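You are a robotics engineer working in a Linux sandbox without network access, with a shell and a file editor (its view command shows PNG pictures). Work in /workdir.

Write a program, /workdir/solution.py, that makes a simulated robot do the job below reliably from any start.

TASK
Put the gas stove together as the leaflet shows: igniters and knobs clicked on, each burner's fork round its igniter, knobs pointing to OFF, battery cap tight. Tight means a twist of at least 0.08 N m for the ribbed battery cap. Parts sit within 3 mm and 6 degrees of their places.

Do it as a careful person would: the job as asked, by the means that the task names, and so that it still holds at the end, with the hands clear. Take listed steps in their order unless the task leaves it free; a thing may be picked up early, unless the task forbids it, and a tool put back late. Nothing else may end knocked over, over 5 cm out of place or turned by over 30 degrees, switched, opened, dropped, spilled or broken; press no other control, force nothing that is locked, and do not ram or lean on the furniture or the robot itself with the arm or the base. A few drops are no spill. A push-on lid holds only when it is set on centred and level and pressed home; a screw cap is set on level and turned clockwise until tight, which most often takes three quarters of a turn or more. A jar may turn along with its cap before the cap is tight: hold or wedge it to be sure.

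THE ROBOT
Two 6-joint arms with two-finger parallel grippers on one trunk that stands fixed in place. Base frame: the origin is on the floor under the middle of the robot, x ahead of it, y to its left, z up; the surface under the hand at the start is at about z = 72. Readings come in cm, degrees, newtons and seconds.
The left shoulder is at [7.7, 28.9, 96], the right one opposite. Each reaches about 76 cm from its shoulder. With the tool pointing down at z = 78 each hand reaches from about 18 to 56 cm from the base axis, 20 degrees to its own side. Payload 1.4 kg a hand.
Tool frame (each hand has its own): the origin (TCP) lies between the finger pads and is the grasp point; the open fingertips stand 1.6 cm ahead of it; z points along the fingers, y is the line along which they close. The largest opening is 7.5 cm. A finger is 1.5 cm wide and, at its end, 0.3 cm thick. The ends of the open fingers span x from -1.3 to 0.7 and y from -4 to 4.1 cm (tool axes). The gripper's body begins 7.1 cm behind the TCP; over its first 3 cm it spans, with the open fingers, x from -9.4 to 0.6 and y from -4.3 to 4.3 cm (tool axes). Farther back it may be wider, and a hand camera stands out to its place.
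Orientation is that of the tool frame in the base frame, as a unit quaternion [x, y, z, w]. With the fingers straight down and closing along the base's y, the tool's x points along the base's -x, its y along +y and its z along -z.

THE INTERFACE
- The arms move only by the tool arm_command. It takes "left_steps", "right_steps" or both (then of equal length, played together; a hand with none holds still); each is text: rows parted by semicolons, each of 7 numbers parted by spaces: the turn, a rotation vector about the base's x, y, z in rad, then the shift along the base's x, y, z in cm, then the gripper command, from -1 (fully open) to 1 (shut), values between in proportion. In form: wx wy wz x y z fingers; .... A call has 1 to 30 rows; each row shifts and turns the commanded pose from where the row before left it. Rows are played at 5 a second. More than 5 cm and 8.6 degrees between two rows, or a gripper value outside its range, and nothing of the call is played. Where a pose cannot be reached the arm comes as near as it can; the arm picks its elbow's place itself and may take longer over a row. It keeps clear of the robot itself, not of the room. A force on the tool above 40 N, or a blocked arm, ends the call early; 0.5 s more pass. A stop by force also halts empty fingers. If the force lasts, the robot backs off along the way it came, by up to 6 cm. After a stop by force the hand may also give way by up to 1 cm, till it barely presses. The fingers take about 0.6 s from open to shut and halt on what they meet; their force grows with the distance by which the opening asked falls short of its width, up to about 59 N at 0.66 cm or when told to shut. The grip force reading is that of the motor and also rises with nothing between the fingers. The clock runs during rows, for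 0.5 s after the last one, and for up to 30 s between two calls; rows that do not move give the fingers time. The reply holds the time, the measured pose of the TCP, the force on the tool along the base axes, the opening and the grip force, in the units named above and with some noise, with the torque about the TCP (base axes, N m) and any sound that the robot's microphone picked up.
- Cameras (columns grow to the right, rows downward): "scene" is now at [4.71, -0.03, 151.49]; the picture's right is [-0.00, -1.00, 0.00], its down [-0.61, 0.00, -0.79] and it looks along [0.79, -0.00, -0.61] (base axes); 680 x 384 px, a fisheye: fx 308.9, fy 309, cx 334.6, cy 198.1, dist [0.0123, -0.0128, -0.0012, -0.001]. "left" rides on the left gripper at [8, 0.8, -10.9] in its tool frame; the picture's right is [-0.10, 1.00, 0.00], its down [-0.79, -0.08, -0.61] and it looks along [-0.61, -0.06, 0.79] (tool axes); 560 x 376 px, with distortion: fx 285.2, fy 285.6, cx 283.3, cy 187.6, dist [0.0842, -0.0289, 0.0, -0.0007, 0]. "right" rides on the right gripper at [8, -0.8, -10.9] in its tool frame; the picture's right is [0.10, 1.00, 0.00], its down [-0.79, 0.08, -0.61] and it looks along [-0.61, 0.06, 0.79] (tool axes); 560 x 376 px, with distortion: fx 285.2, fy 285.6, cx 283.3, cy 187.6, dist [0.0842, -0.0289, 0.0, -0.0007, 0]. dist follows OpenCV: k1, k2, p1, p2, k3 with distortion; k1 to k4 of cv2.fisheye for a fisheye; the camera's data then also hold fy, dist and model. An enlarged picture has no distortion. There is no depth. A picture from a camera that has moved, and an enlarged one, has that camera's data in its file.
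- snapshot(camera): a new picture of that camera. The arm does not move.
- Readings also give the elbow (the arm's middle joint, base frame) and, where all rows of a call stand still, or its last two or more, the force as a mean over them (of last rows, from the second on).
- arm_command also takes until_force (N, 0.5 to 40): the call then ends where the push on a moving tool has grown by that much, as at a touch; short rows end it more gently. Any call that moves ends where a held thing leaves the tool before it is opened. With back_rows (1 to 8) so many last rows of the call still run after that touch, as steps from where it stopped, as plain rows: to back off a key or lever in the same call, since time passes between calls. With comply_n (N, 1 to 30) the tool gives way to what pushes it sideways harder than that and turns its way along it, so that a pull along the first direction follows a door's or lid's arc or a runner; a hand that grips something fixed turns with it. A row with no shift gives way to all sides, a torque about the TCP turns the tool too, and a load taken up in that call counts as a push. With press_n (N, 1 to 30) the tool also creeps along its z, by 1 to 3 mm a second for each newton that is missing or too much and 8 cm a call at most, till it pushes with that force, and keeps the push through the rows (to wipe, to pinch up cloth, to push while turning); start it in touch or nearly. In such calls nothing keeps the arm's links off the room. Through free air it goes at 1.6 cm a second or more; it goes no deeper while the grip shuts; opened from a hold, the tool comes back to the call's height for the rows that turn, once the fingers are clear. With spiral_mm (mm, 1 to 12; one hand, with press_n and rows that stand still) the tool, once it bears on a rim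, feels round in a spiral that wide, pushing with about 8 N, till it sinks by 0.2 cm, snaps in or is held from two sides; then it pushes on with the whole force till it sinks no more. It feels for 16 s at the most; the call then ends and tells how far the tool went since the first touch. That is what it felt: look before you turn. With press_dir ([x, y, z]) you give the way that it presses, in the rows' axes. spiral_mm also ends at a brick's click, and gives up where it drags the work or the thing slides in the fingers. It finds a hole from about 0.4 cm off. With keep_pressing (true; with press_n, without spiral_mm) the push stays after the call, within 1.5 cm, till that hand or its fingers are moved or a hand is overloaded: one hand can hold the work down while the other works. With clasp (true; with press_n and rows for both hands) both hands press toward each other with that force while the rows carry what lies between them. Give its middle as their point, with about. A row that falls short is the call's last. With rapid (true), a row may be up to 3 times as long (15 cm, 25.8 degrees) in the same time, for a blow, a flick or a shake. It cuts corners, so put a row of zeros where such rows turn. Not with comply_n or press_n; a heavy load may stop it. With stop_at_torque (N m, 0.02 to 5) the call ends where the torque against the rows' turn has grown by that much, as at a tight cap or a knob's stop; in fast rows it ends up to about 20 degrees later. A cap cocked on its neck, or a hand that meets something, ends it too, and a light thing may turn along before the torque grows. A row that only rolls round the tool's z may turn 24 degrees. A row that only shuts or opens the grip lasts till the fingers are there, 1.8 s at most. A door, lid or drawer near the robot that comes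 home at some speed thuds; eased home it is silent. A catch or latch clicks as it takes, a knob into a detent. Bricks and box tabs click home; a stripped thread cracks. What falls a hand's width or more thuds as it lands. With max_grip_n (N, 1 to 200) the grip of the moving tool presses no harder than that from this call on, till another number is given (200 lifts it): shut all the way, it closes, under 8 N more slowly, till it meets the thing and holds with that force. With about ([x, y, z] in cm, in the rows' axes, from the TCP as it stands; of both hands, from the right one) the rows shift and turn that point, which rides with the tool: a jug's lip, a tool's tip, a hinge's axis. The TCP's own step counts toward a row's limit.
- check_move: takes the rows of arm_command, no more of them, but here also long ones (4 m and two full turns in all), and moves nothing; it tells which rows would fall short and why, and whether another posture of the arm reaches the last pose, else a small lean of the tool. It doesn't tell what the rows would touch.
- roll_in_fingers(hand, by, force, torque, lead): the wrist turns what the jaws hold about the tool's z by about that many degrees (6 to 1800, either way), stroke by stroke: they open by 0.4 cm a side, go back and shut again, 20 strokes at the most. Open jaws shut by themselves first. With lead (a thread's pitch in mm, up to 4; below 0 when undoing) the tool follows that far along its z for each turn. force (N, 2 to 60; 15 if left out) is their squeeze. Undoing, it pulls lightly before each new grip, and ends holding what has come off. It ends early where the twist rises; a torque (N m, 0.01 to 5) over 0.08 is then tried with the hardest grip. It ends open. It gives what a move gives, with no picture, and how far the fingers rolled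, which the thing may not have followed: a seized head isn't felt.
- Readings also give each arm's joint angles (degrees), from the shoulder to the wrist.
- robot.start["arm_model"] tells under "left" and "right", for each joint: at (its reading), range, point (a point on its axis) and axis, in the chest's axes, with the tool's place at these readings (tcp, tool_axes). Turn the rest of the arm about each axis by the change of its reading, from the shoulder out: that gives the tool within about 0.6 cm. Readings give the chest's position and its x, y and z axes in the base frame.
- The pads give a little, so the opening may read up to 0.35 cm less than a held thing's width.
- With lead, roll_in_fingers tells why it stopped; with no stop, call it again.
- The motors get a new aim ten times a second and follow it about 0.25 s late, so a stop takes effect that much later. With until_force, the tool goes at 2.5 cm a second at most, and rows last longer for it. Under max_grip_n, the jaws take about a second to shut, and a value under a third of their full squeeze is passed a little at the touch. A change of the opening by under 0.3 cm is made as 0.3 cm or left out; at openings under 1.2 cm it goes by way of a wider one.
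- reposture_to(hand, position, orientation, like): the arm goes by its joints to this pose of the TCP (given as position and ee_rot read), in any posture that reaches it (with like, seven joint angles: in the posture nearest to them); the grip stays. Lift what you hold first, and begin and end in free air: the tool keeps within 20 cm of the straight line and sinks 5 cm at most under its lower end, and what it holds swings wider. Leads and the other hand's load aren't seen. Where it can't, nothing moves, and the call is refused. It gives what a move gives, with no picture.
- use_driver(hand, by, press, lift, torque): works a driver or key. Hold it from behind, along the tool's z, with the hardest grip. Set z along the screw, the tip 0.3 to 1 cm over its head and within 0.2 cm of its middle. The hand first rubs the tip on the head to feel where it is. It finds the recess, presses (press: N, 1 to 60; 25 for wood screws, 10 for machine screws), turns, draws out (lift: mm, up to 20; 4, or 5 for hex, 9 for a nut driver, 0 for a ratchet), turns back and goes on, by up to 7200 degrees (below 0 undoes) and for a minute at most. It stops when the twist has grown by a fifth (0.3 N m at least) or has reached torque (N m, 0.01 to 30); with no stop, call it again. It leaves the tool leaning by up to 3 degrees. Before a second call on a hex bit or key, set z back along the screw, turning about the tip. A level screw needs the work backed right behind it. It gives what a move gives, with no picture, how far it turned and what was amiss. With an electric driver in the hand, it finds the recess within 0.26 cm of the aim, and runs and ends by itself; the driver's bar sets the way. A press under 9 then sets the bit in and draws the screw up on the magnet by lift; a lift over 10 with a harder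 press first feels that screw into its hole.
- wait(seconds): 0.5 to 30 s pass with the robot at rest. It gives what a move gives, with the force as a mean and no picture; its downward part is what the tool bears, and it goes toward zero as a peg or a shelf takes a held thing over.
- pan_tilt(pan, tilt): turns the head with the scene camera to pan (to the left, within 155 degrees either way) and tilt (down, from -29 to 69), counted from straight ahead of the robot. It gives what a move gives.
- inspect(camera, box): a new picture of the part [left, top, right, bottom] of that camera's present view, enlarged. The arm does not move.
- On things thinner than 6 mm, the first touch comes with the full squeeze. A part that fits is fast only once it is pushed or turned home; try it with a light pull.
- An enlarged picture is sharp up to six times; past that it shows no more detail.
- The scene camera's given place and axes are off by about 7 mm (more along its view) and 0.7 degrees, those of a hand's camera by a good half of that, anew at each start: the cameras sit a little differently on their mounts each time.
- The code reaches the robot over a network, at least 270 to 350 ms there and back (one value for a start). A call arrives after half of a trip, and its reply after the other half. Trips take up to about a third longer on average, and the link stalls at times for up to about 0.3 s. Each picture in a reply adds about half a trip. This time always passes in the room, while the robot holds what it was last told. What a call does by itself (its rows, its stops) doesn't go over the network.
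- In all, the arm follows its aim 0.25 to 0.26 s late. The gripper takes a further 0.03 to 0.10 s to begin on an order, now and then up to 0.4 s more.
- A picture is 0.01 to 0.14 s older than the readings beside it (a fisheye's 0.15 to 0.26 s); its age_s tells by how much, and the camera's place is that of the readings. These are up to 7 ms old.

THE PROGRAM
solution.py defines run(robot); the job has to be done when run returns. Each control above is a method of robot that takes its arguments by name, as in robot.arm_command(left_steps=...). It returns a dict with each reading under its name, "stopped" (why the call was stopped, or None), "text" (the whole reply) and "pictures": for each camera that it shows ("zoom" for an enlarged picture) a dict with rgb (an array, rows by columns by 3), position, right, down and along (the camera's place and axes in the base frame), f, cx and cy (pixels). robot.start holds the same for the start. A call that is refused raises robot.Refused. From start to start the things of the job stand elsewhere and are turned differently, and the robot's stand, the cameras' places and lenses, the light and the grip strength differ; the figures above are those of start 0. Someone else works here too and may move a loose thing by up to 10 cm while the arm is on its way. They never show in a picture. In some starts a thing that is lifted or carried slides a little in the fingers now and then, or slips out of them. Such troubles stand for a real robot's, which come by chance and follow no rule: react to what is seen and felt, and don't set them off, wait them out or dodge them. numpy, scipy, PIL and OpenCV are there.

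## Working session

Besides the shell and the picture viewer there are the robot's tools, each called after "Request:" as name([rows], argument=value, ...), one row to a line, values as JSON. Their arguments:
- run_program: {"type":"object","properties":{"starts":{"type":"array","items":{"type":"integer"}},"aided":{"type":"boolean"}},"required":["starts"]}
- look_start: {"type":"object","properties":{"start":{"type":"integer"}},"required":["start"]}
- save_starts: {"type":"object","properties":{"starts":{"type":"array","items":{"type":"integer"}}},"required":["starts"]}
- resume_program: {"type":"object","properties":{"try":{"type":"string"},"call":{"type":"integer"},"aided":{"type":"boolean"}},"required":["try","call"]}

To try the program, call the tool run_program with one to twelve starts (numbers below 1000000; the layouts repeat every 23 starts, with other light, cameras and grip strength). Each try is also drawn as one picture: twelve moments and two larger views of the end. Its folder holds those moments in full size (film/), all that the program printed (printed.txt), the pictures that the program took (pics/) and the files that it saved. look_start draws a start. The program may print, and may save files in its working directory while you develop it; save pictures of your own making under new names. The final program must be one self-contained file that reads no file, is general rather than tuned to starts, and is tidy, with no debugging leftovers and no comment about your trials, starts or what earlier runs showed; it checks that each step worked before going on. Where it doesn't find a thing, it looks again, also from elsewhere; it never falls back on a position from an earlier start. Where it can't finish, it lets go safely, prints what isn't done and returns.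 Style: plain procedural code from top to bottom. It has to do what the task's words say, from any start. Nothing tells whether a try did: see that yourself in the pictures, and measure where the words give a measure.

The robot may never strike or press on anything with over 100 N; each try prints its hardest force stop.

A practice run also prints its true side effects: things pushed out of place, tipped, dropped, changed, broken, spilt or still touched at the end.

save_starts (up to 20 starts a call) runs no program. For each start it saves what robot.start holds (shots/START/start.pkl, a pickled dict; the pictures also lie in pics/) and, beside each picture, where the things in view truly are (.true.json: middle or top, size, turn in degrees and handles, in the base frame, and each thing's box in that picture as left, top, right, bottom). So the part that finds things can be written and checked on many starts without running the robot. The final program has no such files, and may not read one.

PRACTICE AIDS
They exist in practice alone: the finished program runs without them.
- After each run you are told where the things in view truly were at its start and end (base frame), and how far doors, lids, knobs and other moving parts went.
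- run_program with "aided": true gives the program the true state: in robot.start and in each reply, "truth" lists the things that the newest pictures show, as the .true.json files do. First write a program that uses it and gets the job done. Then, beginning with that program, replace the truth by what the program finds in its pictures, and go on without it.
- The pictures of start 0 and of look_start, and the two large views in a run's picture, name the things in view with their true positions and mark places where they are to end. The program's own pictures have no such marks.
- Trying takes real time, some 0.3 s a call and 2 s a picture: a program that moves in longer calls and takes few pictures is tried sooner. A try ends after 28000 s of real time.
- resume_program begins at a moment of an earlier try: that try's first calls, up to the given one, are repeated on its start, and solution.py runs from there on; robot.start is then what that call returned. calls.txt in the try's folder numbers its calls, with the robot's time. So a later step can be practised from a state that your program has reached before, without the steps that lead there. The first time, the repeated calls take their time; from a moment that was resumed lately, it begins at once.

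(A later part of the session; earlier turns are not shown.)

```bash
cd /workdir; wc -l src/*; cat src/a_base.py src/b_shape.py src/c_parts.py
```

```text
   72 src/a_base.py
   88 src/b_shape.py
  162 src/c_parts.py
  141 src/d_vision.py
  177 src/e_find.py
  325 src/f_arm.py
  168 src/g_see.py
  152 src/h_plan.py
  315 src/i_handle.py
  108 src/z_run.py
 1708 total
"""Assemble the gas stove in the order of its leaflet. Lengths are in cm and angles in degrees."""
import cv2
import numpy as np
from scipy.spatial.transform import Rotation

UP = np.array([0., 0., 1.])
TABLE = 72.
SIDE = {'left': 1, 'right': -1}


class Setback(Exception):
    """A step did not go as it should."""


# ---------------------------------------------------------------- frames

def turn(vector):
    return Rotation.from_rotvec(np.radians(vector)).as_matrix()


def turn_of(R):
    return np.degrees(Rotation.from_matrix(R).as_rotvec())


def frame(position=(0, 0, 0), R=np.eye(3)):
    T = np.eye(4)
    T[:3, :3], T[:3, 3] = R, position
    return T


def upright(position, yaw=0.):
    return frame(position, turn(UP * yaw))


def inverse(T):
    return frame(-T[:3, :3].T @ T[:3, 3], T[:3, :3].T)


def apply(T, points):
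    return np.asarray(points, float) @ T[:3, :3].T + T[:3, 3]


def twist(x, pivot=np.zeros(3)):
    """The motion that turns by x[:3] about the pivot and shifts by x[3:]."""
    R = turn(x[:3])
    return frame(pivot - R @ pivot + x[3:], R)


def twist_of(T, pivot=np.zeros(3)):
    return np.r_[turn_of(T[:3, :3]), apply(T, pivot) - pivot]


def yaw_of(T):
    return np.degrees(np.arctan2(T[1, 0], T[0, 0]))


def lean_of(T):
    return np.degrees(np.arccos(np.clip(T[2, 2], -1, 1)))


def wrap(angle, period=360):
    return (angle + period / 2) % period - period / 2


def length(vector):
    return np.linalg.norm(vector, axis=-1)


def spread(*deviations):
    return np.diag(np.square(np.array(deviations, float)))


# ---------------------------------------------------------------- shapes

GRAIN = .02


def raster(polygon):
    """A polygon as a bitmap, slightly shrunk so that its own edges never hide behind it."""
    polygon = np.array(polygon, float)
    corner = polygon.min(0) - .2
    cells = np.round((polygon - corner) / GRAIN).astype(np.int32)
    bitmap = np.zeros(cells.max(0)[::-1] + 10, np.uint8)
    cv2.fillPoly(bitmap, [cells], 1)
    return corner, cv2.erode(bitmap, np.ones((5, 5))) > 0


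def make_shape(colour, radius, height, profile=None, plates=(), rings=(), walls=(), lines=(), period=0, axes=((0, 0),)):
    """profile: (r, z) polygon turned about each of the axes; plates: ((a, z) polygon, half thickness, yaw, offset).
    rings (x, y, r, z, side), walls (x, y, r, z0, z1) and lines (start, end, side) are the edges that pictures show.
    A side of 1 or -1 keeps an edge only where it faces toward or away from the eye. Of a black shape
    only the outline shows, and its painted lines, whose side is None."""
    step = np.clip(radius / 14, .12, .5)
    points, tangents, sides = [], [], []
    for x, y, r, z, side in rings:
        a = np.linspace(0, 2 * np.pi, max(20, int(2 * np.pi * r / step)), endpoint=False)
        points.append(np.c_[x + r * np.cos(a), y + r * np.sin(a), z + 0 * a])
        tangents.append(np.c_[-np.sin(a), np.cos(a), 0 * a])
        sides += [side] * len(a)
    for start, end, side in lines:
        along = np.subtract(end, start)
        count = max(2, int(length(along) / step))
        points.append(start + np.outer((np.arange(count) + .5) / count, along))
        tangents.append(np.tile(along / length(along), (count, 1)))
        sides += [side] * count
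    return dict(colour=colour, radius=radius, height=height, period=period, walls=walls, axes=axes,
                points=np.vstack(points), tangents=np.vstack(tangents),
                sides=np.array([side or 0 for side in sides]), painted=np.array([side is None for side in sides]),
                profile=profile and raster(profile),
                plates=[(raster(polygon), half, turn(UP * yaw), offset) for polygon, half, yaw, offset in plates])


def lookup(bitmap, a, z):
    corner, cells = bitmap
    return cells[np.clip(((z - corner[1]) / GRAIN + .5).astype(int), 0, cells.shape[0] - 1),
                 np.clip(((a - corner[0]) / GRAIN + .5).astype(int), 0, cells.shape[1] - 1)]


def inside(shape, points):
    hit = (points[..., 2] > 0) & (points[..., 2] < shape['height']) & (length(points[..., :2]) < shape['radius'] + 2)
    near = points[hit]
    solid = np.zeros(len(near), bool)
    for axis in shape['axes'] if shape['profile'] else ():
        solid |= lookup(shape['profile'], length(near[:, :2] - axis), near[:, 2])
    for bitmap, half, R, offset in shape['plates']:
        local = near @ R
        solid |= (np.abs(local[:, 1] - offset) < half - .04) & lookup(bitmap, local[:, 0], local[:, 2])
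    hit[hit] = solid
    return hit


def blocked(shape, points, eye, sense=1):
    """Whether the shape lies between the points and the eye (sense 1) or behind the points (sense -1)."""
    rays = eye - points
    rays *= sense / length(rays)[:, None]
    steps = np.r_[np.arange(.12, 2, .1), np.arange(2, 17, .25)]
    return inside(shape, points[:, None] + steps[:, None] * rays[:, None]).any(1)


def edges(shape, eye):
    """Points and tangents of the edges that an eye sees, in the shape's frame."""
    away = (eye - shape['points'])[:, :2]
    facing = np.sum(np.cross(shape['tangents'], UP)[:, :2] * away, 1) / length(away)
    keep = (shape['sides'] == 0) | (shape['sides'] * facing > .15)
    points, tangents = [shape['points'][keep]], [shape['tangents'][keep]]
    for x, y, r, z0, z1 in shape['walls']:
        away = eye[:2] - (x, y)
        z = np.linspace(z0, z1, max(2, int((z1 - z0) / .12)) + 2)[1:-1]
        for sense in (1, -1):
            a = np.arctan2(away[1], away[0]) + sense * np.arccos(min(1, r / length(away)))
            points.append(np.c_[x + r * np.cos(a) + 0 * z, y + r * np.sin(a) + 0 * z, z])
            tangents.append(np.tile(UP, (len(z), 1)))
    points, tangents = np.vstack(points), np.vstack(tangents)
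    seen = ~blocked(shape, points, eye)
    if shape['colour'] == 'black':
        painted = np.r_[shape['painted'][keep], np.zeros(len(points) - keep.sum(), bool)]
        seen &= painted | ~blocked(shape, points, eye, -1)
    return points[seen], tangents[seen]


def centred(*items):
    return [(0, 0, *item) for item in items]


def box(a0, a1, z0, z1):
    return [(a0, z0), (a1, z0), (a1, z1), (a0, z1)]


def path(corners, side=0):
    return [(start, end, side) for start, end in zip(corners, corners[1:])]


def plate_edges(outline, half, yaw):
    lines = [line for y in (half, -half) for line in path([(a, y, z) for a, z in outline])]
    lines += [((a, -half, z), (a, half, z), 0) for a, z in outline[1:-1]]
    return [(turn(UP * yaw) @ start, turn(UP * yaw) @ end, side) for start, end, side in lines]


# The stove's frame: x to its right, y to its back, the origin on the table under its middle.
TOP, BURNER_X, BURNER_Y, PANEL_Y, FOOT = 6.2, 10., 3.72, -8.088, 5.55
IGNITER_Y = {-1: BURNER_Y - 3.76, 1: BURNER_Y - 3.165}


def stove_shape():
    rings = [(0, PANEL_Y, 1.035, TOP, 1), (0, PANEL_Y, 1.035, TOP + .74, -1)]
    walls = [(0, PANEL_Y, 1.035, TOP + .1, TOP + .64)]
    for side in (-1, 1):
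        x, y = side * BURNER_X, BURNER_Y
        rings += [(x, y, 5.966, TOP, 0), (x, y, 5.966, 3.2, -1), (x, y, 1.613, 5.155, 0), (x, y, .955, 5.005, 0),
                  (x, IGNITER_Y[side], .807, 4.765, 0), (x, IGNITER_Y[side], .34, 4.665, 0),
                  (x, PANEL_Y, 1.455, TOP + .71, -1)]
        walls.append((x, PANEL_Y, .3, TOP + .9, TOP + 1.6))
        for foot in [(x + a, y + b, .778) for a in (-FOOT, FOOT) for b in (-FOOT, FOOT)]:
            rings += [(*foot, TOP, 1), (*foot, TOP + .455, -1)]
            walls.append((*foot, TOP + .05, TOP + .4))
    rim = path([(20.39, -12, 6.1), (20.39, 12, 6.1)], -1) + path([(19, 13, 6.1), (-19, 13, 6.1)], -1)
    rim += path([(-20.39, 12, 6.1), (-20.39, -12, 6.1)], -1)
    well = [(0, 0), (9.2, 0), (9.2, TOP), (5.97, TOP), (5.97, 3.2), (1.61, 3.2), (1.61, 5.15), (1.1, 5.15), (1.1, 3), (0, 3)]
    return make_shape('light', 23, TOP, well, [(box(-20.4, 20.4, 0, TOP), 5, 0, -8)], rings, walls, rim, 360,
                      ((-BURNER_X, BURNER_Y), (BURNER_X, BURNER_Y)))


def head_shape(r):
    tip, fork = -1.36 - r, []
    for a, b in ((.625, 1.085), (-.625, -1.085)):
        fork += path([(a, .1 - r, 2.3), (a, tip, 2.3), (a, tip, 1.58), (b, tip, 1.58), (b, tip, 2.3), (b, .3 - r, 2.3)])
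        fork += path([(a, tip, 2.3), (b, tip, 2.3)])
    profile = [(.93, 0), (1.5, 0), (1.5, 1.5), (r, 1.5), (r, 2.3), (r - .78, 2.3), (r - .78, 2.68), (r - .88, 2.8),
               (r - 1.165, 2.8), (r - 1.165, 2.3), (.93, 2.3)]
    rings = centred((r, 2.3, 0), (r, 1.5, 1), (1.5, 0, 1), (r - 1.165, 2.8, 0), (.93, 2.3, 0), (r - .78, 2.3, 1))
    return make_shape('light', r, 2.8, profile, [(box(r - .3, -tip, 1.58, 2.3), .23, -90, y) for y in (.855, -.855)],
                      rings, centred((r, 1.5, 2.3), (1.5, 0, 1.5)), fork, 360)


def flame_ring_shape(r):
    return make_shape('brass', r, 1.3, box(r - .57, r, 0, 1.3), walls=centred((r, 0, 1.26)),
                      rings=centred((r - .04, 1.3, -1), (r, 1.26, 1), (r, 0, 1), (r - .56, 1.3, 1), (r - .57, 0, -1)))


def cap_shape(r):
    return make_shape('black', r, 1.5, [(0, 0), (r - .9, 0), (r - .9, .5), (r, .5), (r, 1.25), (0, 1.5)],
                      rings=centred((r, 1.25, 0), (r, .5, 0)), walls=centred((r, .5, 1.25)))


def knob_shape():
    fin = [(-1.59, .92), (-1.59, 2.6), (1.59, 2.6), (1.59, .92)]
    pointer = path([(.17, -1.5, 2.61), (.17, -.14, 2.61), (-.17, -.14, 2.61), (-.17, -1.5, 2.61)], None)
    pointer += [((x, -1.62, 1.2), (x, -1.62, 2.45), None) for x in (.17, -.17)]
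    return make_shape('black', 1.785, 2.6, box(0, 1.785, 0, .92), [(box(-1.59, 1.59, .5, 2.6), .45, 90, 0)],
                      centred((1.785, 0, 0), (1.785, .92, 0)), centred((1.785, 0, .92)),
                      plate_edges(fin, .45, 90) + pointer, 360)


def support_shape():
    prong = [(8.24, 2.38), (8.24, 4.9), (2.22, 4.9), (2.22, 4.07), (7.21, 4.07), (7.21, 2.38)]
    yaws = (45, 135, 225, 315)
    plates = [(outline, half, yaw, 0) for yaw in yaws for outline, half in ((prong, .284), (box(7.52, 8.18, 0, 2), .33))]
    return make_shape('black', 8.27, 4.9, box(7.37, 8.274, 1.75, 2.38), plates,
                      centred(*[(r, z, 0) for r in (7.37, 8.274) for z in (1.75, 2.38)]),
                      [(x, y, .39, .3, 1.75) for x in (-FOOT, FOOT) for y in (-FOOT, FOOT)],
                      [line for yaw in yaws for line in plate_edges(prong, .284, yaw)], 90)


def fingers_shape(opening):
    outline = [(-4.32, .167, -2.54), (-.84, 0, 1.48), (.47, 0, 1.56), (.47, .29, 1.56), (.47, .77, -1.1), (.47, 1.59, -3.04)]
    return make_shape('light', 1, 0, lines=[line for side in (1, -1) for line in
                                            path([(x, side * (opening / 2 + y), z) for x, y, z in outline])])


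RACK_CORNERS = [(-12.5, -2), (12.5, -2), (12.5, 2), (-12.5, 2), (-12.5, -2)]
SHAPES = {
    'stove': stove_shape(),
    'rack': make_shape('brass', 11, 2, plates=[(box(-12.5, 12.5, 0, 2), 2, 0, 0)], period=180,
                       lines=path([(*c, 1.97) for c in RACK_CORNERS]) + path([(*c, 0) for c in RACK_CORNERS], 1)),
    'igniter': make_shape('light', .5, 4.8, [(0, 0), (.3, 0), (.3, 1.03), (.5, 1.03), (.5, 3.9), (.3, 4.3), (.1, 4.3),
                                             (.1, 4.8), (0, 4.8)],
                          rings=centred((.17, .03, 1), (.518, 1.03, 1), (.3, 4.345, 0), (.1, 4.83, -1)),
                          walls=centred((.3, .25, 1.03), (.518, 1.03, 3.9), (.1, 4.4, 4.8))),
    'mixer tube': make_shape('brass', .9, 4, box(.66, .9, 0, 4), walls=centred((.9, .1, 3.9)),
                             rings=centred((.88, 3.97, -1), (.66, 4, 0), (.9, .1, 1))),
    'battery': make_shape('brass', .7, 5, box(0, .7, 0, 4.85), walls=centred((.7, 0, 4.85)),
                          rings=centred((.7, 4.85, 0), (.7, 3.2, 1), (.7, 0, 1))),
    'drip ring': make_shape('light', 6.8, 1.8, [(4.58, 0), (5.9, 0), (5.9, 1.1), (6.8, 1.1), (6.8, 1.8), (6.48, 1.8), (4.58, .3)],
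                            rings=centred((4.58, 0, -1), (4.58, .29, 0), (5.68, 1.15, -1), (6.79, 1.8, 0), (6.79, 1.09, 1))),
    'large burner head': head_shape(2.893), 'small burner head': head_shape(2.293),
    'large flame ring': flame_ring_shape(2.846), 'small flame ring': flame_ring_shape(2.246),
    'large burner cap': cap_shape(2.925), 'small burner cap': cap_shape(2.325),
    'bezel': make_shape('light', 2.3, .8, [(1.51, 0), (2.28, 0), (2.28, .72), (2.2, .8), (1.59, .8), (1.51, .72)],
                        rings=centred((2.2, .8, 0), (2.28, .72, 1), (2.28, 0, 1), (1.59, .8, 0), (1.51, .72, -1), (1.51, 0, -1))),
    'knob': knob_shape(),
    'battery cap': make_shape('black', 1.5, 2.6, [(0, 0), (1.5, 0), (1.5, 2.14), (1.31, 2.6), (0, 2.6)],
                              rings=centred((1.5, 0, 0), (1.5, 2.14, 0), (1.31, 2.6, 0)), walls=centred((1.5, 0, 2.14))),
    'pan support': support_shape(),
}
ON_TABLE = ['rack', 'battery cap', *2 * ['drip ring', 'bezel', 'knob', 'pan support'],
            *[size + part for size in ('large ', 'small ') for part in ('burner head', 'flame ring', 'burner cap')]]
IN_RACK = [('mixer tube', (-10, 0, .6)), ('igniter', (-5, 0, 1)), ('battery', (0, 0, .6)), ('igniter', (5, 0, 1)),
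           ('mixer tube', (10, 0, .6))]
# Convex pieces of a finger: x, z, and how far its inner and outer faces lie from the jaw's plane.
FINGER_PIECES = [[(-.86, 1.5, 0, .32), (.48, 1.58, 0, .32), (.48, -1.1, 0, .8), (-4.4, -2.5, .1, 1.9), (.48, -3, 0, 1.65)],
                 [(-4.4, -2.5, .1, 1.9), (.48, -3, 0, 1.65), (-9.9, -4, 0, 2.9), (-9.9, -8, 0, 2.9), (.6, -8, 0, 2.6)],
                 [(x, z, -4, .6) for x in (-9.4, .6) for z in (-6.3, -9)]]


def handling(width, tip, rims=(), hover=1., weight=.3, grip=25, push=0, aim=.07, stop=0., steep=60, play=2.2, rests=False):
    """How a part is handled. tip: the fingertips' height over its bottom; rims: how high over its seat it meets a rim,
    and how low it must then get; hover: how high it must be to clear what it goes over; push: the force for a click;
    aim: the miss allowed; stop: how high over its seat it is let go; steep: the tool's greatest tilt;
    play: how much wider the fingers open; rests: whether the fingertips come to rest on something before they shut."""
    return dict(width=width, tip=tip, rims=rims, hover=hover, weight=weight, grip=grip, push=push, aim=aim, stop=stop,
                steep=steep, play=play, rests=rests or not tip)


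HANDLING = {
    'igniter': handling(1., 1.9, [(.97, .55)], 3., .05, 45, 16, .05),
    'mixer tube': handling(1.8, 2.3, [(1.95, 1.5)], 3.8, .15),
    'drip ring': handling(.8, .5, [(1.1, .9)], 4.8, 1.8, 200, aim=.1, stop=.6, steep=0, play=1.1),
    'large burner head': handling(5.79, 0, [(2.05, 1.6)], 3.9, .8),
    'small burner head': handling(4.59, 0, [(2.05, 1.6)], 3.9, .5),
    'large flame ring': handling(5.69, 0, [(.5, .25)], 2.4, .7),
    'small flame ring': handling(4.49, 0, [(.5, .25)], 2.4, .5),
    'large burner cap': handling(5.85, 0, [(.5, .75)], 2.4, .7, stop=.3),
    'small burner cap': handling(4.65, 0, [(.5, .75)], 2.4, .5, stop=.3),
    'bezel': handling(4.56, 0, [(.71, .35)], 2.9, .1),
    'battery': handling(1.4, 3.4, [(3.75, 3.3)], 5.6, .25, stop=.7),
    'knob': handling(1., 1.13, [(.8, .46)], 2.7, .15, 45, 16, steep=30, play=1.4, rests=True),
    'battery cap': handling(3., 1., [(2., 1.6), (.65, .95)], 3.8, .1, 15, stop=.65, steep=35),
    'pan support': handling(.57, 3.8, [(.45, .23)], 3., 4.4, 200, aim=.1),
}
# How parts are gripped that are only brought nearer.
FETCHING = {kind: part for kind, part in HANDLING.items() if not part['tip'] or kind == 'pan support'}
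FETCHING.update({'knob': handling(3.57, 0, weight=.15, play=1.6), 'battery cap': handling(3., 1.4, weight=.1, grip=15)})


def seat_of(kind, side):
    """Where a part belongs in the stove's frame, on its left (side -1) or right (side 1)."""
    x = side * BURNER_X
    places = {'igniter': (x, IGNITER_Y.get(side), 3.8), 'tube': (x, BURNER_Y, 3.2), 'drip ring': (x, BURNER_Y, 5.1),
              'head': (x, BURNER_Y, 5.16), 'flame ring': (x, BURNER_Y, 7.46), 'burner cap': (x, BURNER_Y, 8.26),
              'bezel': (x, PANEL_Y, TOP), 'knob': (x, PANEL_Y, 7.1), 'battery': (0, PANEL_Y, 3.19),
              'battery cap': (0, PANEL_Y, TOP), 'support': (x, BURNER_Y, TOP)}
    return next(frame(place) for name, place in places.items() if kind.endswith(name))
```

```bash
cd /workdir; cat src/f_arm.py src/g_see.py
```

```text
# ---------------------------------------------------------------- arms

UPPER_ARM, FOREARM, WRIST_LINK, ELBOW_BEND = 26.4, 25.225, 7.4, 13.77
WRIST = np.array([-4.4, 0, -16.63])
LOWEST, HIGHEST = np.array([-148, -88, 16, -88, 2, -118]), np.array([173, 118, 175, 88, 178, 118])
PARKED = np.array([-85., 0, 97, 82, 90, 0])
PLATFORM = np.array([16.3, 41.5, 83.5])
# Per joint: stiffness in N cm a radian, how far it trails a moving command, and how far it sags.
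STIFFNESS = 100 * np.array([80, 80, 80, 13, 13, 13])
LAG, SAG = np.array([.4, 1.45, .8, 1., .8, .78]), np.array([0, .33, .15, 0, 0, 0])
SHOULDER = np.eye(6)[1]
# How a wrist joint answers a short pulse: the size at which it starts to move, and its share of the rest.
PULSE_START, PULSE_GAIN = np.array([1.35, 1.35, 1.1]), .4


def forward(side, q):
    """The tool's pose at these joint angles."""
    heading = turn(UP * -side * q[0])
    pitches = np.radians([q[1], q[1] + q[2] - ELBOW_BEND, q[1] + q[2] + q[3]])
    links = np.array([UPPER_ARM, FOREARM, WRIST_LINK])
    wrist = (6, 30 * side, 96) + heading @ (2 + links @ np.sin(pitches), 0, links @ np.cos(pitches))
    R = heading @ Rotation.from_euler('YXZ', [q[1] + q[2] + q[3], side * (90 - q[4]), -side * q[5]], True).as_matrix()
    return frame(wrist - R @ WRIST, R)


def backward(side, T):
    """The joint angles for a pose of the tool, and the length of arm left to spare."""
    wrist = apply(T, WRIST) - (6, 30 * side, 96)
    heading = np.degrees(np.arctan2(wrist[1], wrist[0]))
    pitch, swing, roll = Rotation.from_matrix(turn(UP * -heading) @ T[:3, :3]).as_euler('YXZ', True)
    out = length(wrist[:2]) - 2 - WRIST_LINK * np.sin(np.radians(pitch))
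    up = wrist[2] - WRIST_LINK * np.cos(np.radians(pitch))
    bend = np.arccos(np.clip((out ** 2 + up ** 2 - UPPER_ARM ** 2 - FOREARM ** 2) / (2 * UPPER_ARM * FOREARM), -1, 1))
    shoulder = np.degrees(np.arctan2(out, up) - np.arctan2(FOREARM * np.sin(bend), UPPER_ARM + FOREARM * np.cos(bend)))
    elbow = np.degrees(bend) + ELBOW_BEND
    q = np.array([-side * heading, shoulder, elbow, pitch % 360 - shoulder - elbow, 90 - side * swing, -side * roll])
    return q, UPPER_ARM + FOREARM - np.hypot(out, up)


def tool_pose(arm, q=None, errors=None):
    """Where the tool truly is at these readings, by the arm's calibrated errors."""
    q, errors = arm['q'] if q is None else q, arm['errors'] if errors is None else errors
    sag = errors[18:] * (np.sin(np.radians([q[1], q[1] + q[2], q[1] + q[2] + q[3]])) - (.8, .8, .4))
    T = forward(arm['side'], q + errors[6:12] + np.r_[0, sag, 0, 0])
    return twist(errors[:6], np.array([55., 0, TABLE])) @ T @ twist(errors[12:18])


def angles_for(arm, T):
    """The readings at which the tool truly has this pose, and the length of arm left to spare."""
    read = T
    for _ in range(3):
        q, spare = backward(arm['side'], read)
        read = forward(arm['side'], q) @ inverse(tool_pose(arm, q)) @ T
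    return backward(arm['side'], read)


def clear_of_body(T):
    """Whether the gripper and its camera keep the distance that the robot wants from its own platform and shoulders."""
    corners = [(x, y, z) for x in (-9.4, -4.4, .6) for y in (-6.5, 6.5) for z in (-4.6, -7.3, -10)]
    points = np.abs(apply(T, [(8, 0, -10.9), *corners]))
    gaps = length(np.maximum(points - PLATFORM, 0))
    return gaps[0] > 3.2 and gaps.min() > .7 and length(points[:, :2] - (6, 30)).min() > 9.6


def feasible(arm, q):
    """An arm that is folded tightly follows its commands badly, so that counts as a limit too."""
    return (q > LOWEST + 4).all() and (q < HIGHEST - 4).all() and q[2] < 154 and clear_of_body(forward(arm['side'], q))


def can_reach(arm, T, margin):
    q, spare = angles_for(arm, T)
    return spare > margin and feasible(arm, q)


def heading(arm, point):
    return np.degrees(np.arctan2(point[1] - 30 * arm['side'], point[0] - 6))


def jacobian(arm, q, point):
    """Turn and shift of a point of the tool for a degree of each joint."""
    T = forward(arm['side'], q)
    return np.array([twist_of(forward(arm['side'], q + dq) @ inverse(T), apply(T, point)) for dq in .01 * np.eye(6)]).T * 100


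def yielding(arm, q, force, point):
    """How far the commands must lie beyond the joints for this point of the tool to exert a force."""
    return np.degrees(np.degrees(jacobian(arm, q, point)[3:].T @ force) / STIFFNESS)


def take_readings(arm, reply):
    name = arm['name']
    T = frame(reply[name + '_position'], Rotation.from_quat(reply[name + '_ee_rot']).as_matrix())
    arm.update(read=T, q=backward(arm['side'], T)[0], width=reply[name + '_width'], stopped=reply.get('stopped'))
    if arm['held'] and 'snap' in str(reply.get('heard')):
        arm['held']['clicked'] = True
    arm.update(force=np.array(reply[name + '_wrist_force']), torque=np.array(reply[name + '_wrist_torque']))  # dev


def load_offset(arm, q):
    held = arm['held']
    return yielding(arm, q, UP * held['weight'], held['in_hand'][:3, 3]) - SAG if held else -SAG


def bearing(arm):
    """The command that keeps the arm and its load where they are."""
    return forward(arm['side'], arm['q'] + load_offset(arm, arm['q']))


def renew_aim(arm, shift=np.zeros(3)):
    """Shift clear and give the arm a command that is known exactly, as it is not for either arm after a stop."""
    robot, name, shift = arm['robot'], arm['name'], shift + (bearing(arm) - arm['read'])[:3, 3]
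    row = ' '.join(f'{value:.4f}' for value in (0, 0, 0, *shift / 4, arm['grip']))
    take_readings(arm, robot.arm_command(**{name + '_steps': ';'.join([row] * 4)}))
    T = bearing(arm)
    try:
        take_readings(arm, robot.reposture_to(hand=name, position=list(T[:3, 3]),
                                              orientation=list(Rotation.from_matrix(T[:3, :3]).as_quat())))
        arm['unsure'].discard(name)
    except robot.Refused as refusal:
        print(f'The {name} arm keeps its old command: {refusal}')
    arm.update(aim=T, aim_q=backward(arm['side'], T)[0])


def play(arm, commands, **options):
    """Command these joint angles, a row each, with rows in between where a step is too long."""
    rows = []
    for goal in commands:
        start, goal = arm['aim_q'], np.clip(goal, LOWEST, HIGHEST)
        for count in range(1, 99):
            poses = [arm['aim']] + [forward(arm['side'], q) for q in np.linspace(start, goal, count + 1)[1:]]
            steps = np.array([twist_of(b @ inverse(a), a[:3, 3]) for a, b in zip(poses, poses[1:])])
            if length(steps[:, :3]).max() < 8.4 and length(steps[:, 3:]).max() < 4.8:
                break
        rows += [' '.join(f'{value:.6f}' for value in (*np.radians(step[:3]), *step[3:], arm['grip'])) for step in steps]
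        arm.update(aim=poses[-1], aim_q=goal)
    for first in range(0, len(rows), 30):
        reply = arm['robot'].arm_command(**{arm['name'] + '_steps': ';'.join(rows[first:first + 30])}, **options)
        take_readings(arm, reply)
        if reply['stopped']:
            note('STOP', reply['stopped'])  # dev
            arm.update(aim=arm['read'], aim_q=arm['q'])
            arm['unsure'].update(SIDE)
            raise Setback(reply['stopped'])


def lead(change):
    """What a command must add to a change of the joints to make up for their friction."""
    return LAG * np.clip(change / .3, -1, 1)


def glide(arm, waypoints, speed=4., force=np.zeros(3), point=np.zeros(3), **options):
    """Move through these joint angles at about `speed` cm a row, against a force that grows on the way."""
    path = [arm['q']]
    for goal in waypoints:
        a, b = forward(arm['side'], path[-1]), forward(arm['side'], goal)
        way = max(length(b[:3, 3] - a[:3, 3]), np.abs(goal - path[-1]).max() * .6)
        path += list(np.linspace(path[-1], goal, int(way / speed) + 2)[1:])
    leads = [lead(path[min(k + 3, len(path) - 1)] - path[max(k - 3, 0)]) for k in range(1, len(path))]
    push = yielding(arm, path[-1], force, point)
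    commands = [q + leads[k] + load_offset(arm, q) + push * (k + 1) / len(leads) for k, q in enumerate(path[1:])]
    # An arm that rests far from its command counts as blocked, so under a heavy load the lead is taken off in time.
    far = length((forward(arm['side'], commands[-1]) - forward(arm['side'], path[-1]))[:3, 3]) > 6
    play(arm, commands + [commands[-1], commands[-1] - far * leads[-1]], **options)
    note('glide', arm['name'], reach_of(arm), leads[-1], arm['q'] - path[-1], level=4)  # dev


def straight(arm, T):
    """Joint angles along the straight line from where the tool is to a pose."""
    here = tool_pose(arm)
    change = twist_of(T @ inverse(here), here[:3, 3])
    count = int(max(length(change[3:]) / 3, length(change[:3]) / 8)) + 1
    return [angles_for(arm, twist(change * (k + 1) / count, here[:3, 3]) @ here)[0] for k in range(count)]


def raised(T, rise):
    return frame(UP * rise) @ T


def drawn_in(arm, T):
    """Joint angles for a pose, brought nearer if the arm would be almost straight, where it moves unsurely."""
    outward = turn(UP * heading(arm, T[:3, 3]))[:, 0]
    return angles_for(arm, frame(-outward * max(1.5 - angles_for(arm, T)[1], 0)) @ T)[0]


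def level_way(arm, start, end):
    """Joint angles that swing the tool round the shoulder from one pose to another and keep its load level."""
    swing = lambda angle: twist(np.r_[0, 0, angle, 0, 0, 0], np.array([6., 30 * arm['side'], 0]))
    a, b = heading(arm, start[:3, 3]), heading(arm, end[:3, 3])
    first = swing(-a) @ start
    short = twist_of(swing(-b) @ end @ inverse(first), first[:3, 3])
    long = np.r_[short[:3] * (1 - 360 / (length(short[:3]) + 1e-6)), short[3:]]
    shares = np.linspace(0, 1, int(max(abs(b - a), length(short[:3]), 2 * length(short[3:])) / 12) + 2)
    ways = [[drawn_in(arm, swing(a + (b - a) * t) @ twist(change * t, first[:3, 3]) @ first) for t in shares]
            for change in ([short, long] if length(short[:3]) > 120 else [short])]
    return min(ways, key=lambda way: np.abs(np.diff(way, axis=0)).sum())[1:-1]


def follow(arm, way):
    """Glide along a way and see that the arm arrives. Where it had to give way, its command is no longer known."""
    glide(arm, way)
    if np.abs(arm['q'] - way[-1]).max() > 4.5:
        note('ASTRAY', arm['q'] - way[-1], level=0)  # dev
        renew_aim(arm)
        glide(arm, way[-1:])
    if length((arm['read'] - forward(arm['side'], way[-1]))[:3, 3]) > 3:
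        raise Setback(f"the {arm['name']} arm does not get where it is sent")


def travel(arm, T):
    """Go to a pose: straight up, across at a height that clears everything, and straight down."""
    if arm['name'] in arm['unsure']:
        renew_aim(arm)
    here = tool_pose(arm)
    level = TABLE + TOP + 8.5 + (max(arm['held']['depth'], 1.6) if arm['held'] else 1.6)
    if length(T[:2, 3] - here[:2, 3]) < 2.5 and length(turn_of(T[:3, :3] @ here[:3, :3].T)) < 12:
        return follow(arm, straight(arm, T))
    up, down = ([raised(pose, rise) for rise in np.arange(0, max(level - pose[2, 3], 0) + 2.5, 3)] for pose in (here, T))
    across = level_way(arm, up[-1], down[-1]) if arm['held'] else []
    follow(arm, [drawn_in(arm, pose) for pose in up[1:]] + across + [drawn_in(arm, pose) for pose in down[::-1]])


def park(arm):
    if np.abs(arm['q'] - PARKED).max() > 10:
        if arm['name'] in arm['unsure']:
            renew_aim(arm)
        here = tool_pose(arm)
        way = [drawn_in(arm, raised(here, rise)) for rise in np.arange(3, TABLE + 20 - here[2, 3], 3)]
        follow(arm, way + [np.r_[(2 * arm['q'][0] + PARKED[0]) / 3, PARKED[1:]], PARKED])


def make_room(job, arm=None):
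    """Park every arm but this one."""
    for other in job['arms'].values():
        if other is not arm:
            park(other)


def pulse(arm, change):
    """Shift the wrist's joints by less than their friction allows a steady command to: by one short push each."""
    q, sense = arm['q'], ((change < 0).astype(int), np.arange(3))
    rest = q + load_offset(arm, q)
    push = np.sign(change) * (arm['pulse'][sense] + np.abs(change) / PULSE_GAIN)
    play(arm, [rest, rest + np.r_[0, 0, 0, push * min(1, 8 / length(push))], rest])
    moved = (arm['q'] - q)[3:] + (np.sum((arm['q'] - q)[1:3]), 0, 0)
    short = (change - moved) * np.sign(change) / PULSE_GAIN
    arm['pulse'][sense] += np.clip(.6 * short + .15 * (np.abs(moved) < .06), -.6, .6) * (change != 0)
    arm['pulse'] = np.clip(arm['pulse'], PULSE_START - 1, PULSE_START + 1.2)
    note('pulse', change, moved, level=3)  # dev
    return moved


def poise(arm, T, point):
    """Go to where the shoulder alone can lower a point of the tool to where the pose T has it."""
    q = angles_for(arm, T)[0]
    glide(arm, straight(arm, tool_pose(arm, q + SHOULDER * .9 / jacobian(arm, q, point)[5, 1])), 2)
    height = apply(tool_pose(arm), point)[2] - apply(T, point)[2]
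    if height < .4:
        lower_by_shoulder(arm, height - .9, point, 0.)


def settle(arm, T, point, sideways, turning=99., along=None, pulses=9):
    """Aim a point of the tool, by pulses of the wrist, so that lowering the shoulder (or else a move along
    the given direction) brings it to where the pose T has it. Gives the miss that is left."""
    stuck = 0
    for _ in range(pulses):
        here, J = tool_pose(arm), jacobian(arm, arm['q'], point)
        miss = twist_of(T @ inverse(here), apply(here, point))
        way = J[:, 1] if along is None else np.r_[0, 0, 0, along]
        off = length(np.cross(miss[3:], way[3:])) / length(way[3:])
        first = 2 if abs(miss[2]) > turning else 3
        if off < sideways and first == 3 or stuck > 2:
            break
        change = np.zeros(3)
        change[:5 - first] = np.linalg.solve(np.c_[way, J[:, 3:8 - first]][first:], miss[first:])[1:]
        change *= (np.abs(change) * length(J[3:, 3:].T) > .5 * sideways) | (first == 2)
        if not change.any():
            break
        stuck = stuck + 1 if length(pulse(arm, change * min(1, 1.6 / np.abs(change).max()))) < .08 else 0
    note('settled', _, 'off', off, 'dz', miss[5], 'turn', miss[:3], level=2)  # dev
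    return off


def lower_by_shoulder(arm, drop, point, force=1.5):
    """Lower a point of the tool while friction holds all other joints still. Gives how far it sank."""
    q, height = arm['q'], apply(tool_pose(arm), point)[2]
    change = SHOULDER * (np.sign(drop) * LAG[1] - drop / jacobian(arm, q, point)[5, 1]) + yielding(arm, q, -UP * force, point)
    play(arm, [q + load_offset(arm, q) + change * share for share in (.6, .85, 1, 1)])
    note('lower', drop, height - apply(tool_pose(arm), point)[2], force, reach_of(arm), level=3)  # dev
    return height - apply(tool_pose(arm), point)[2]


def touch_down(arm, drop, point):
    """Lower a point of the tool until it rests on what is expected about that far below."""
    for expected in (max(drop, 0), 0):
        if lower_by_shoulder(arm, expected + .55, point) < expected + .3:
            return


def set_opening(arm, opening):
    arm['grip'] = round(float(np.clip(1 - opening / 3.75, -1, 1)), 4)


def open_to(arm, opening):
    """Open the fingers, with the arm left at rest where it is."""
    arm['held'] = None
    play(arm, [arm['q']])
    set_opening(arm, opening)
    play(arm, [arm['aim_q']] * 2)


def rise_clear(arm):
    """After a setback, take the hand up from where it is. Empty fingers open a little and draw back first."""
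    if not arm['held']:
        set_opening(arm, max(arm['width'] + 1.2, 3.75 * (1 - arm['grip'])))
        renew_aim(arm)
        renew_aim(arm, -2.5 * arm['read'][:3, 2])
    renew_aim(arm, UP * 4)


def squeeze(arm, force):
    arm['grip'] = 1
    play(arm, [arm['aim_q']], max_grip_n=force)
    play(arm, [arm['aim_q']] * 2)


# ---------------------------------------------------------------- looking

def new_arm(robot, name, unsure):
    """An arm's state. Its camera's true place on the gripper is found from the fingers in the first picture."""
    doubt = spread(.8, .8, 1, 1.2, 1.2, 1.2, .5, .6, .6, 2, 1, 2, .3, .3, .3, .05, .05, .05, .7, .7, .7)
    arm = dict(name=name, side=SIDE[name], robot=robot, grip=-1, held=None, errors=np.zeros(len(doubt)), doubt=doubt,
               pulse=np.tile(PULSE_START, (2, 1)), unsure=unsure, views=0)
    take_readings(arm, robot.start)
    picture = read_picture(robot.start['pictures'][name])
    picture['pose'] = arm['given_mount'] = inverse(arm['read']) @ picture['pose']
    T, share, _ = fit_pose(picture, fingers_shape(arm['width']), np.eye(4), spread(.4, .4, .4, .3, .3, .3))
    note('fingers', name, share, twist_of(T))  # dev
    arm['mount'] = inverse(T) @ picture['pose']
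    arm['lens'] = {key: picture[key] for key in ('focus', 'middle', 'dist', 'model', 'size')}
    return arm


def box_around(view, points, margin):
    """The box of a camera's view that holds these points."""
    pixels = project(view, points)
    size = min((pixels.max(0) - pixels.min(0)).max() + 2 * margin, view['size'].min())
    corner = np.clip((pixels.max(0) + pixels.min(0) - size) / 2, 0, view['size'] - size)
    return [int(value) for value in (*corner, *(corner + size))]


def hand_picture(arm, points=None, margin=25):
    """A picture from the hand, enlarged round the points if there are any, with the fingers left out."""
    if points is None:
        data = arm['robot'].snapshot(camera=arm['name'])['pictures'][arm['name']]
    else:
        box = box_around(dict(arm['lens'], pose=tool_pose(arm) @ arm['mount']), points, margin)
        data = arm['robot'].inspect(camera=arm['name'], box=box)['pictures']['zoom']
    picture = read_picture(data)
    arm['q'] = backward(arm['side'], picture['pose'] @ inverse(arm['given_mount']))[0]
    picture['pose'] = tool_pose(arm) @ arm['mount']
    for piece in FINGER_PIECES:
        for side in (1, -1):
            corners = np.array([(x, side * (arm['width'] / 2 + y), z) for x, z, *span in piece for y in span])
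            hide(picture, apply(tool_pose(arm), corners), int(1 + picture['focus'][0] / 190))
    return picture


def tool_rotation(yaw, tilt):
    """The tool pointing down and, by the tilt, forward along the yaw, with the fingers side by side."""
    return turn(UP * yaw) @ turn((0, 180 - tilt, 0))


def view_from(job, arm, T):
    """A picture from the hand at this pose, or None if it does not get there."""
    try:
        make_room(job, arm)
        travel(arm, T)
        return hand_picture(arm)
    except Setback as trouble:
        print(f'Setback: {trouble}')
        note('SETBACK', trouble, level=0)  # dev
        rise_clear(arm)


def standing(job):
    """The shapes and poses of the parts that are already on the stove."""
    return [(SHAPES[kind], job['stove'] @ seat) for kind, seat in job['seated']]


def calibrate(job, arm):
    """Find the arm's errors from how the stove looks to its camera from several poses."""
    side = arm['side']
    for x, y, z, tilt, swing in ((14, -16, 19, 15, 0), (12, -6, 16, 35, 0), (3, -12, 15, 25, -15), (18, -13, 14, 5, -25),
                                 (8, -18, 13, 40, 20), (12, -2, 13, 35, 0)):
        point = apply(job['stove'], (-side * x, y, z))
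        poses = [frame(point, tool_rotation(heading(arm, point) + side * swing, tilt + more))
                 for more in (*range(0, 56 - tilt, 5), -10, -20, -30)]
        poses = [T for T in poses if can_reach(arm, T, 2)]
        picture = poses and view_from(job, arm, poses[0])
        if not picture:
            continue
        pivot = tool_pose(arm)[:3, 3]
        H = np.array([twist_of(tool_pose(arm, errors=arm['errors'] + change) @ inverse(tool_pose(arm)), pivot)
                      for change in -.01 * np.eye(len(arm['errors']))]).T * 100
        doubt = H @ arm['doubt'] @ H.T + spread(.12, .12, .15, .08, .08, .05)
        T, share, left = fit_pose(picture, SHAPES['stove'], job['stove'], doubt, standing(job), pivot)
        note('calibrate', share, twist_of(T @ inverse(job['stove']), pivot))  # dev
        keep('calibrate', picture, [('stove', T)])  # dev
        if share > .6:
            gain = arm['doubt'] @ H.T @ np.linalg.inv(doubt)
            arm['errors'] = arm['errors'] + gain @ twist_of(T @ inverse(job['stove']), pivot)
            arm['doubt'] = arm['doubt'] - gain @ (doubt - left) @ gain.T
            arm['views'] += 1
    note('errors', arm['errors'])  # dev


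def ready_arms(job):
    return [arm for arm in job['arms'].values() if arm['views'] > 1]


def scene_pictures(job, stove):
    """Enlarged pictures from the head of a stove that stands about there, and of the table on both its sides."""
    job['robot'].pan_tilt(pan=float(np.degrees(np.arctan2(stove[1, 3], stove[0, 3]))), tilt=52)
    wide = read_picture(job['robot'].snapshot(camera='scene')['pictures']['scene'])
    boxes = [box_around(wide, apply(stove, [(x, -5, 1)]), 95) for x in (0, -38, 38)]
    return [read_picture(job['robot'].inspect(camera='scene', box=box)['pictures']['zoom']) for box in boxes]


def survey(job):
    """Find the stove with the head's camera, and then the things whose places are not known."""
    for pan in (None, 0, 45, -45):
        guess = job['stove']
        if pan is not None:
            job['robot'].pan_tilt(pan=pan, tilt=52)
            guess = find_stove(read_picture(job['robot'].snapshot(camera='scene')['pictures']['scene']))
        if guess is None:
            continue
        pictures = scene_pictures(job, guess)
        T, share, _ = fit_pose(pictures[0], SHAPES['stove'], guess, spread(.8, .8, 3, 1.5, 1.5, 1), standing(job))
        note('scene', share, twist_of(T @ inverse(guess), guess[:3, 3]))  # dev
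        if share > .5:
            break
    else:
        raise Setback('the stove is not to be seen')
    if job['stove'] is None or length(T[:2, 3] - job['stove'][:2, 3]) + abs(yaw_of(T) - yaw_of(job['stove'])) / 3 > .6:
        job['stove'] = upright((*T[:2, 3], TABLE), yaw_of(T))
    for picture in pictures:
        picture['pose'] = job['stove'] @ inverse(T) @ picture['pose']
    spot_lost(job, pictures, table_grid(job['stove'][:3, 3], 70, .45))


def spot_lost(job, pictures, grid):
    for picture in pictures:
        hide(picture, apply(job['stove'], [(x, y, z) for x in (-20.3, 20.3) for y in (-13, 13) for z in (1, TOP)]), 1)
        hide(picture, [PLATFORM * (x, y, z) for x in (0, .5, 1) for y in np.linspace(-1, 1, 21) for z in (1, 1.07)], 1)
        for thing in job['things']:
            hide(picture, apply(thing['pose'], SHAPES[thing['kind']]['points']), 1)
    for thing in find_things(pictures, job['lost'], grid):
        job['lost'].remove(thing['kind'])
        job['things'].append(thing)
        if thing['kind'] == 'rack':
            job['things'] += [dict(kind=slot[0], pose=thing['pose'] @ frame(slot[1]), slot=slot) for slot in job['slots']]
    for picture in pictures: keep('survey', picture, [(t['kind'], t['pose']) for t in job['things']])  # dev
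    note('lost', job['lost'])  # dev


def search_by_hand(job):
    """Look over the table, place by place, with the hands' cameras for things that the head does not see."""
    for x, y in ((30, 6), (-30, 6), (-30, -20), (-6, -22), (20, -22), (45, -15), (-48, -10)):
        spot = apply(job['stove'], (x, y, 0))
        views = [(abs(tilt - 10) + abs(swing) + length(spot[:2] - (6, 30 * arm['side'])) / 2, arm,
                  frame(spot, tool_rotation(heading(arm, spot) + swing, tilt)) @ frame((4, 0, -22)))
                 for tilt in range(-30, 41, 10) for swing in (0, -40, 40) for arm in ready_arms(job) if job['lost']]
        views = [(cost, arm, T) for cost, arm, T in views if (T @ arm['mount'])[0, 3] > PLATFORM[0] and can_reach(arm, T, 2)]
        picture = views and view_from(job, *min(views, key=lambda view: view[0])[1:])
        if picture:
            spot_lost(job, [picture], table_grid(spot, 28, .4))


def lose(job, thing):
    """Forget where a thing was. What stands in the rack is found again with the rack."""
    racked = 'slot' in thing
    job['things'] = [other for other in job['things']
                     if other is not thing and not (racked and ('slot' in other or other['kind'] == 'rack'))]
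    job['lost'].append('rack' if racked else thing['kind'])
    job['stale'] = True


def outline_of(job):
    """The hull of everything that stands on the table, within which there surely is table."""
    things = [dict(kind='stove', pose=job['stove'])] + job['things']
    points = np.vstack([apply(thing['pose'], SHAPES[thing['kind']]['points']) for thing in things])
    return cv2.convexHull(points[:, :2].astype(np.float32))
```

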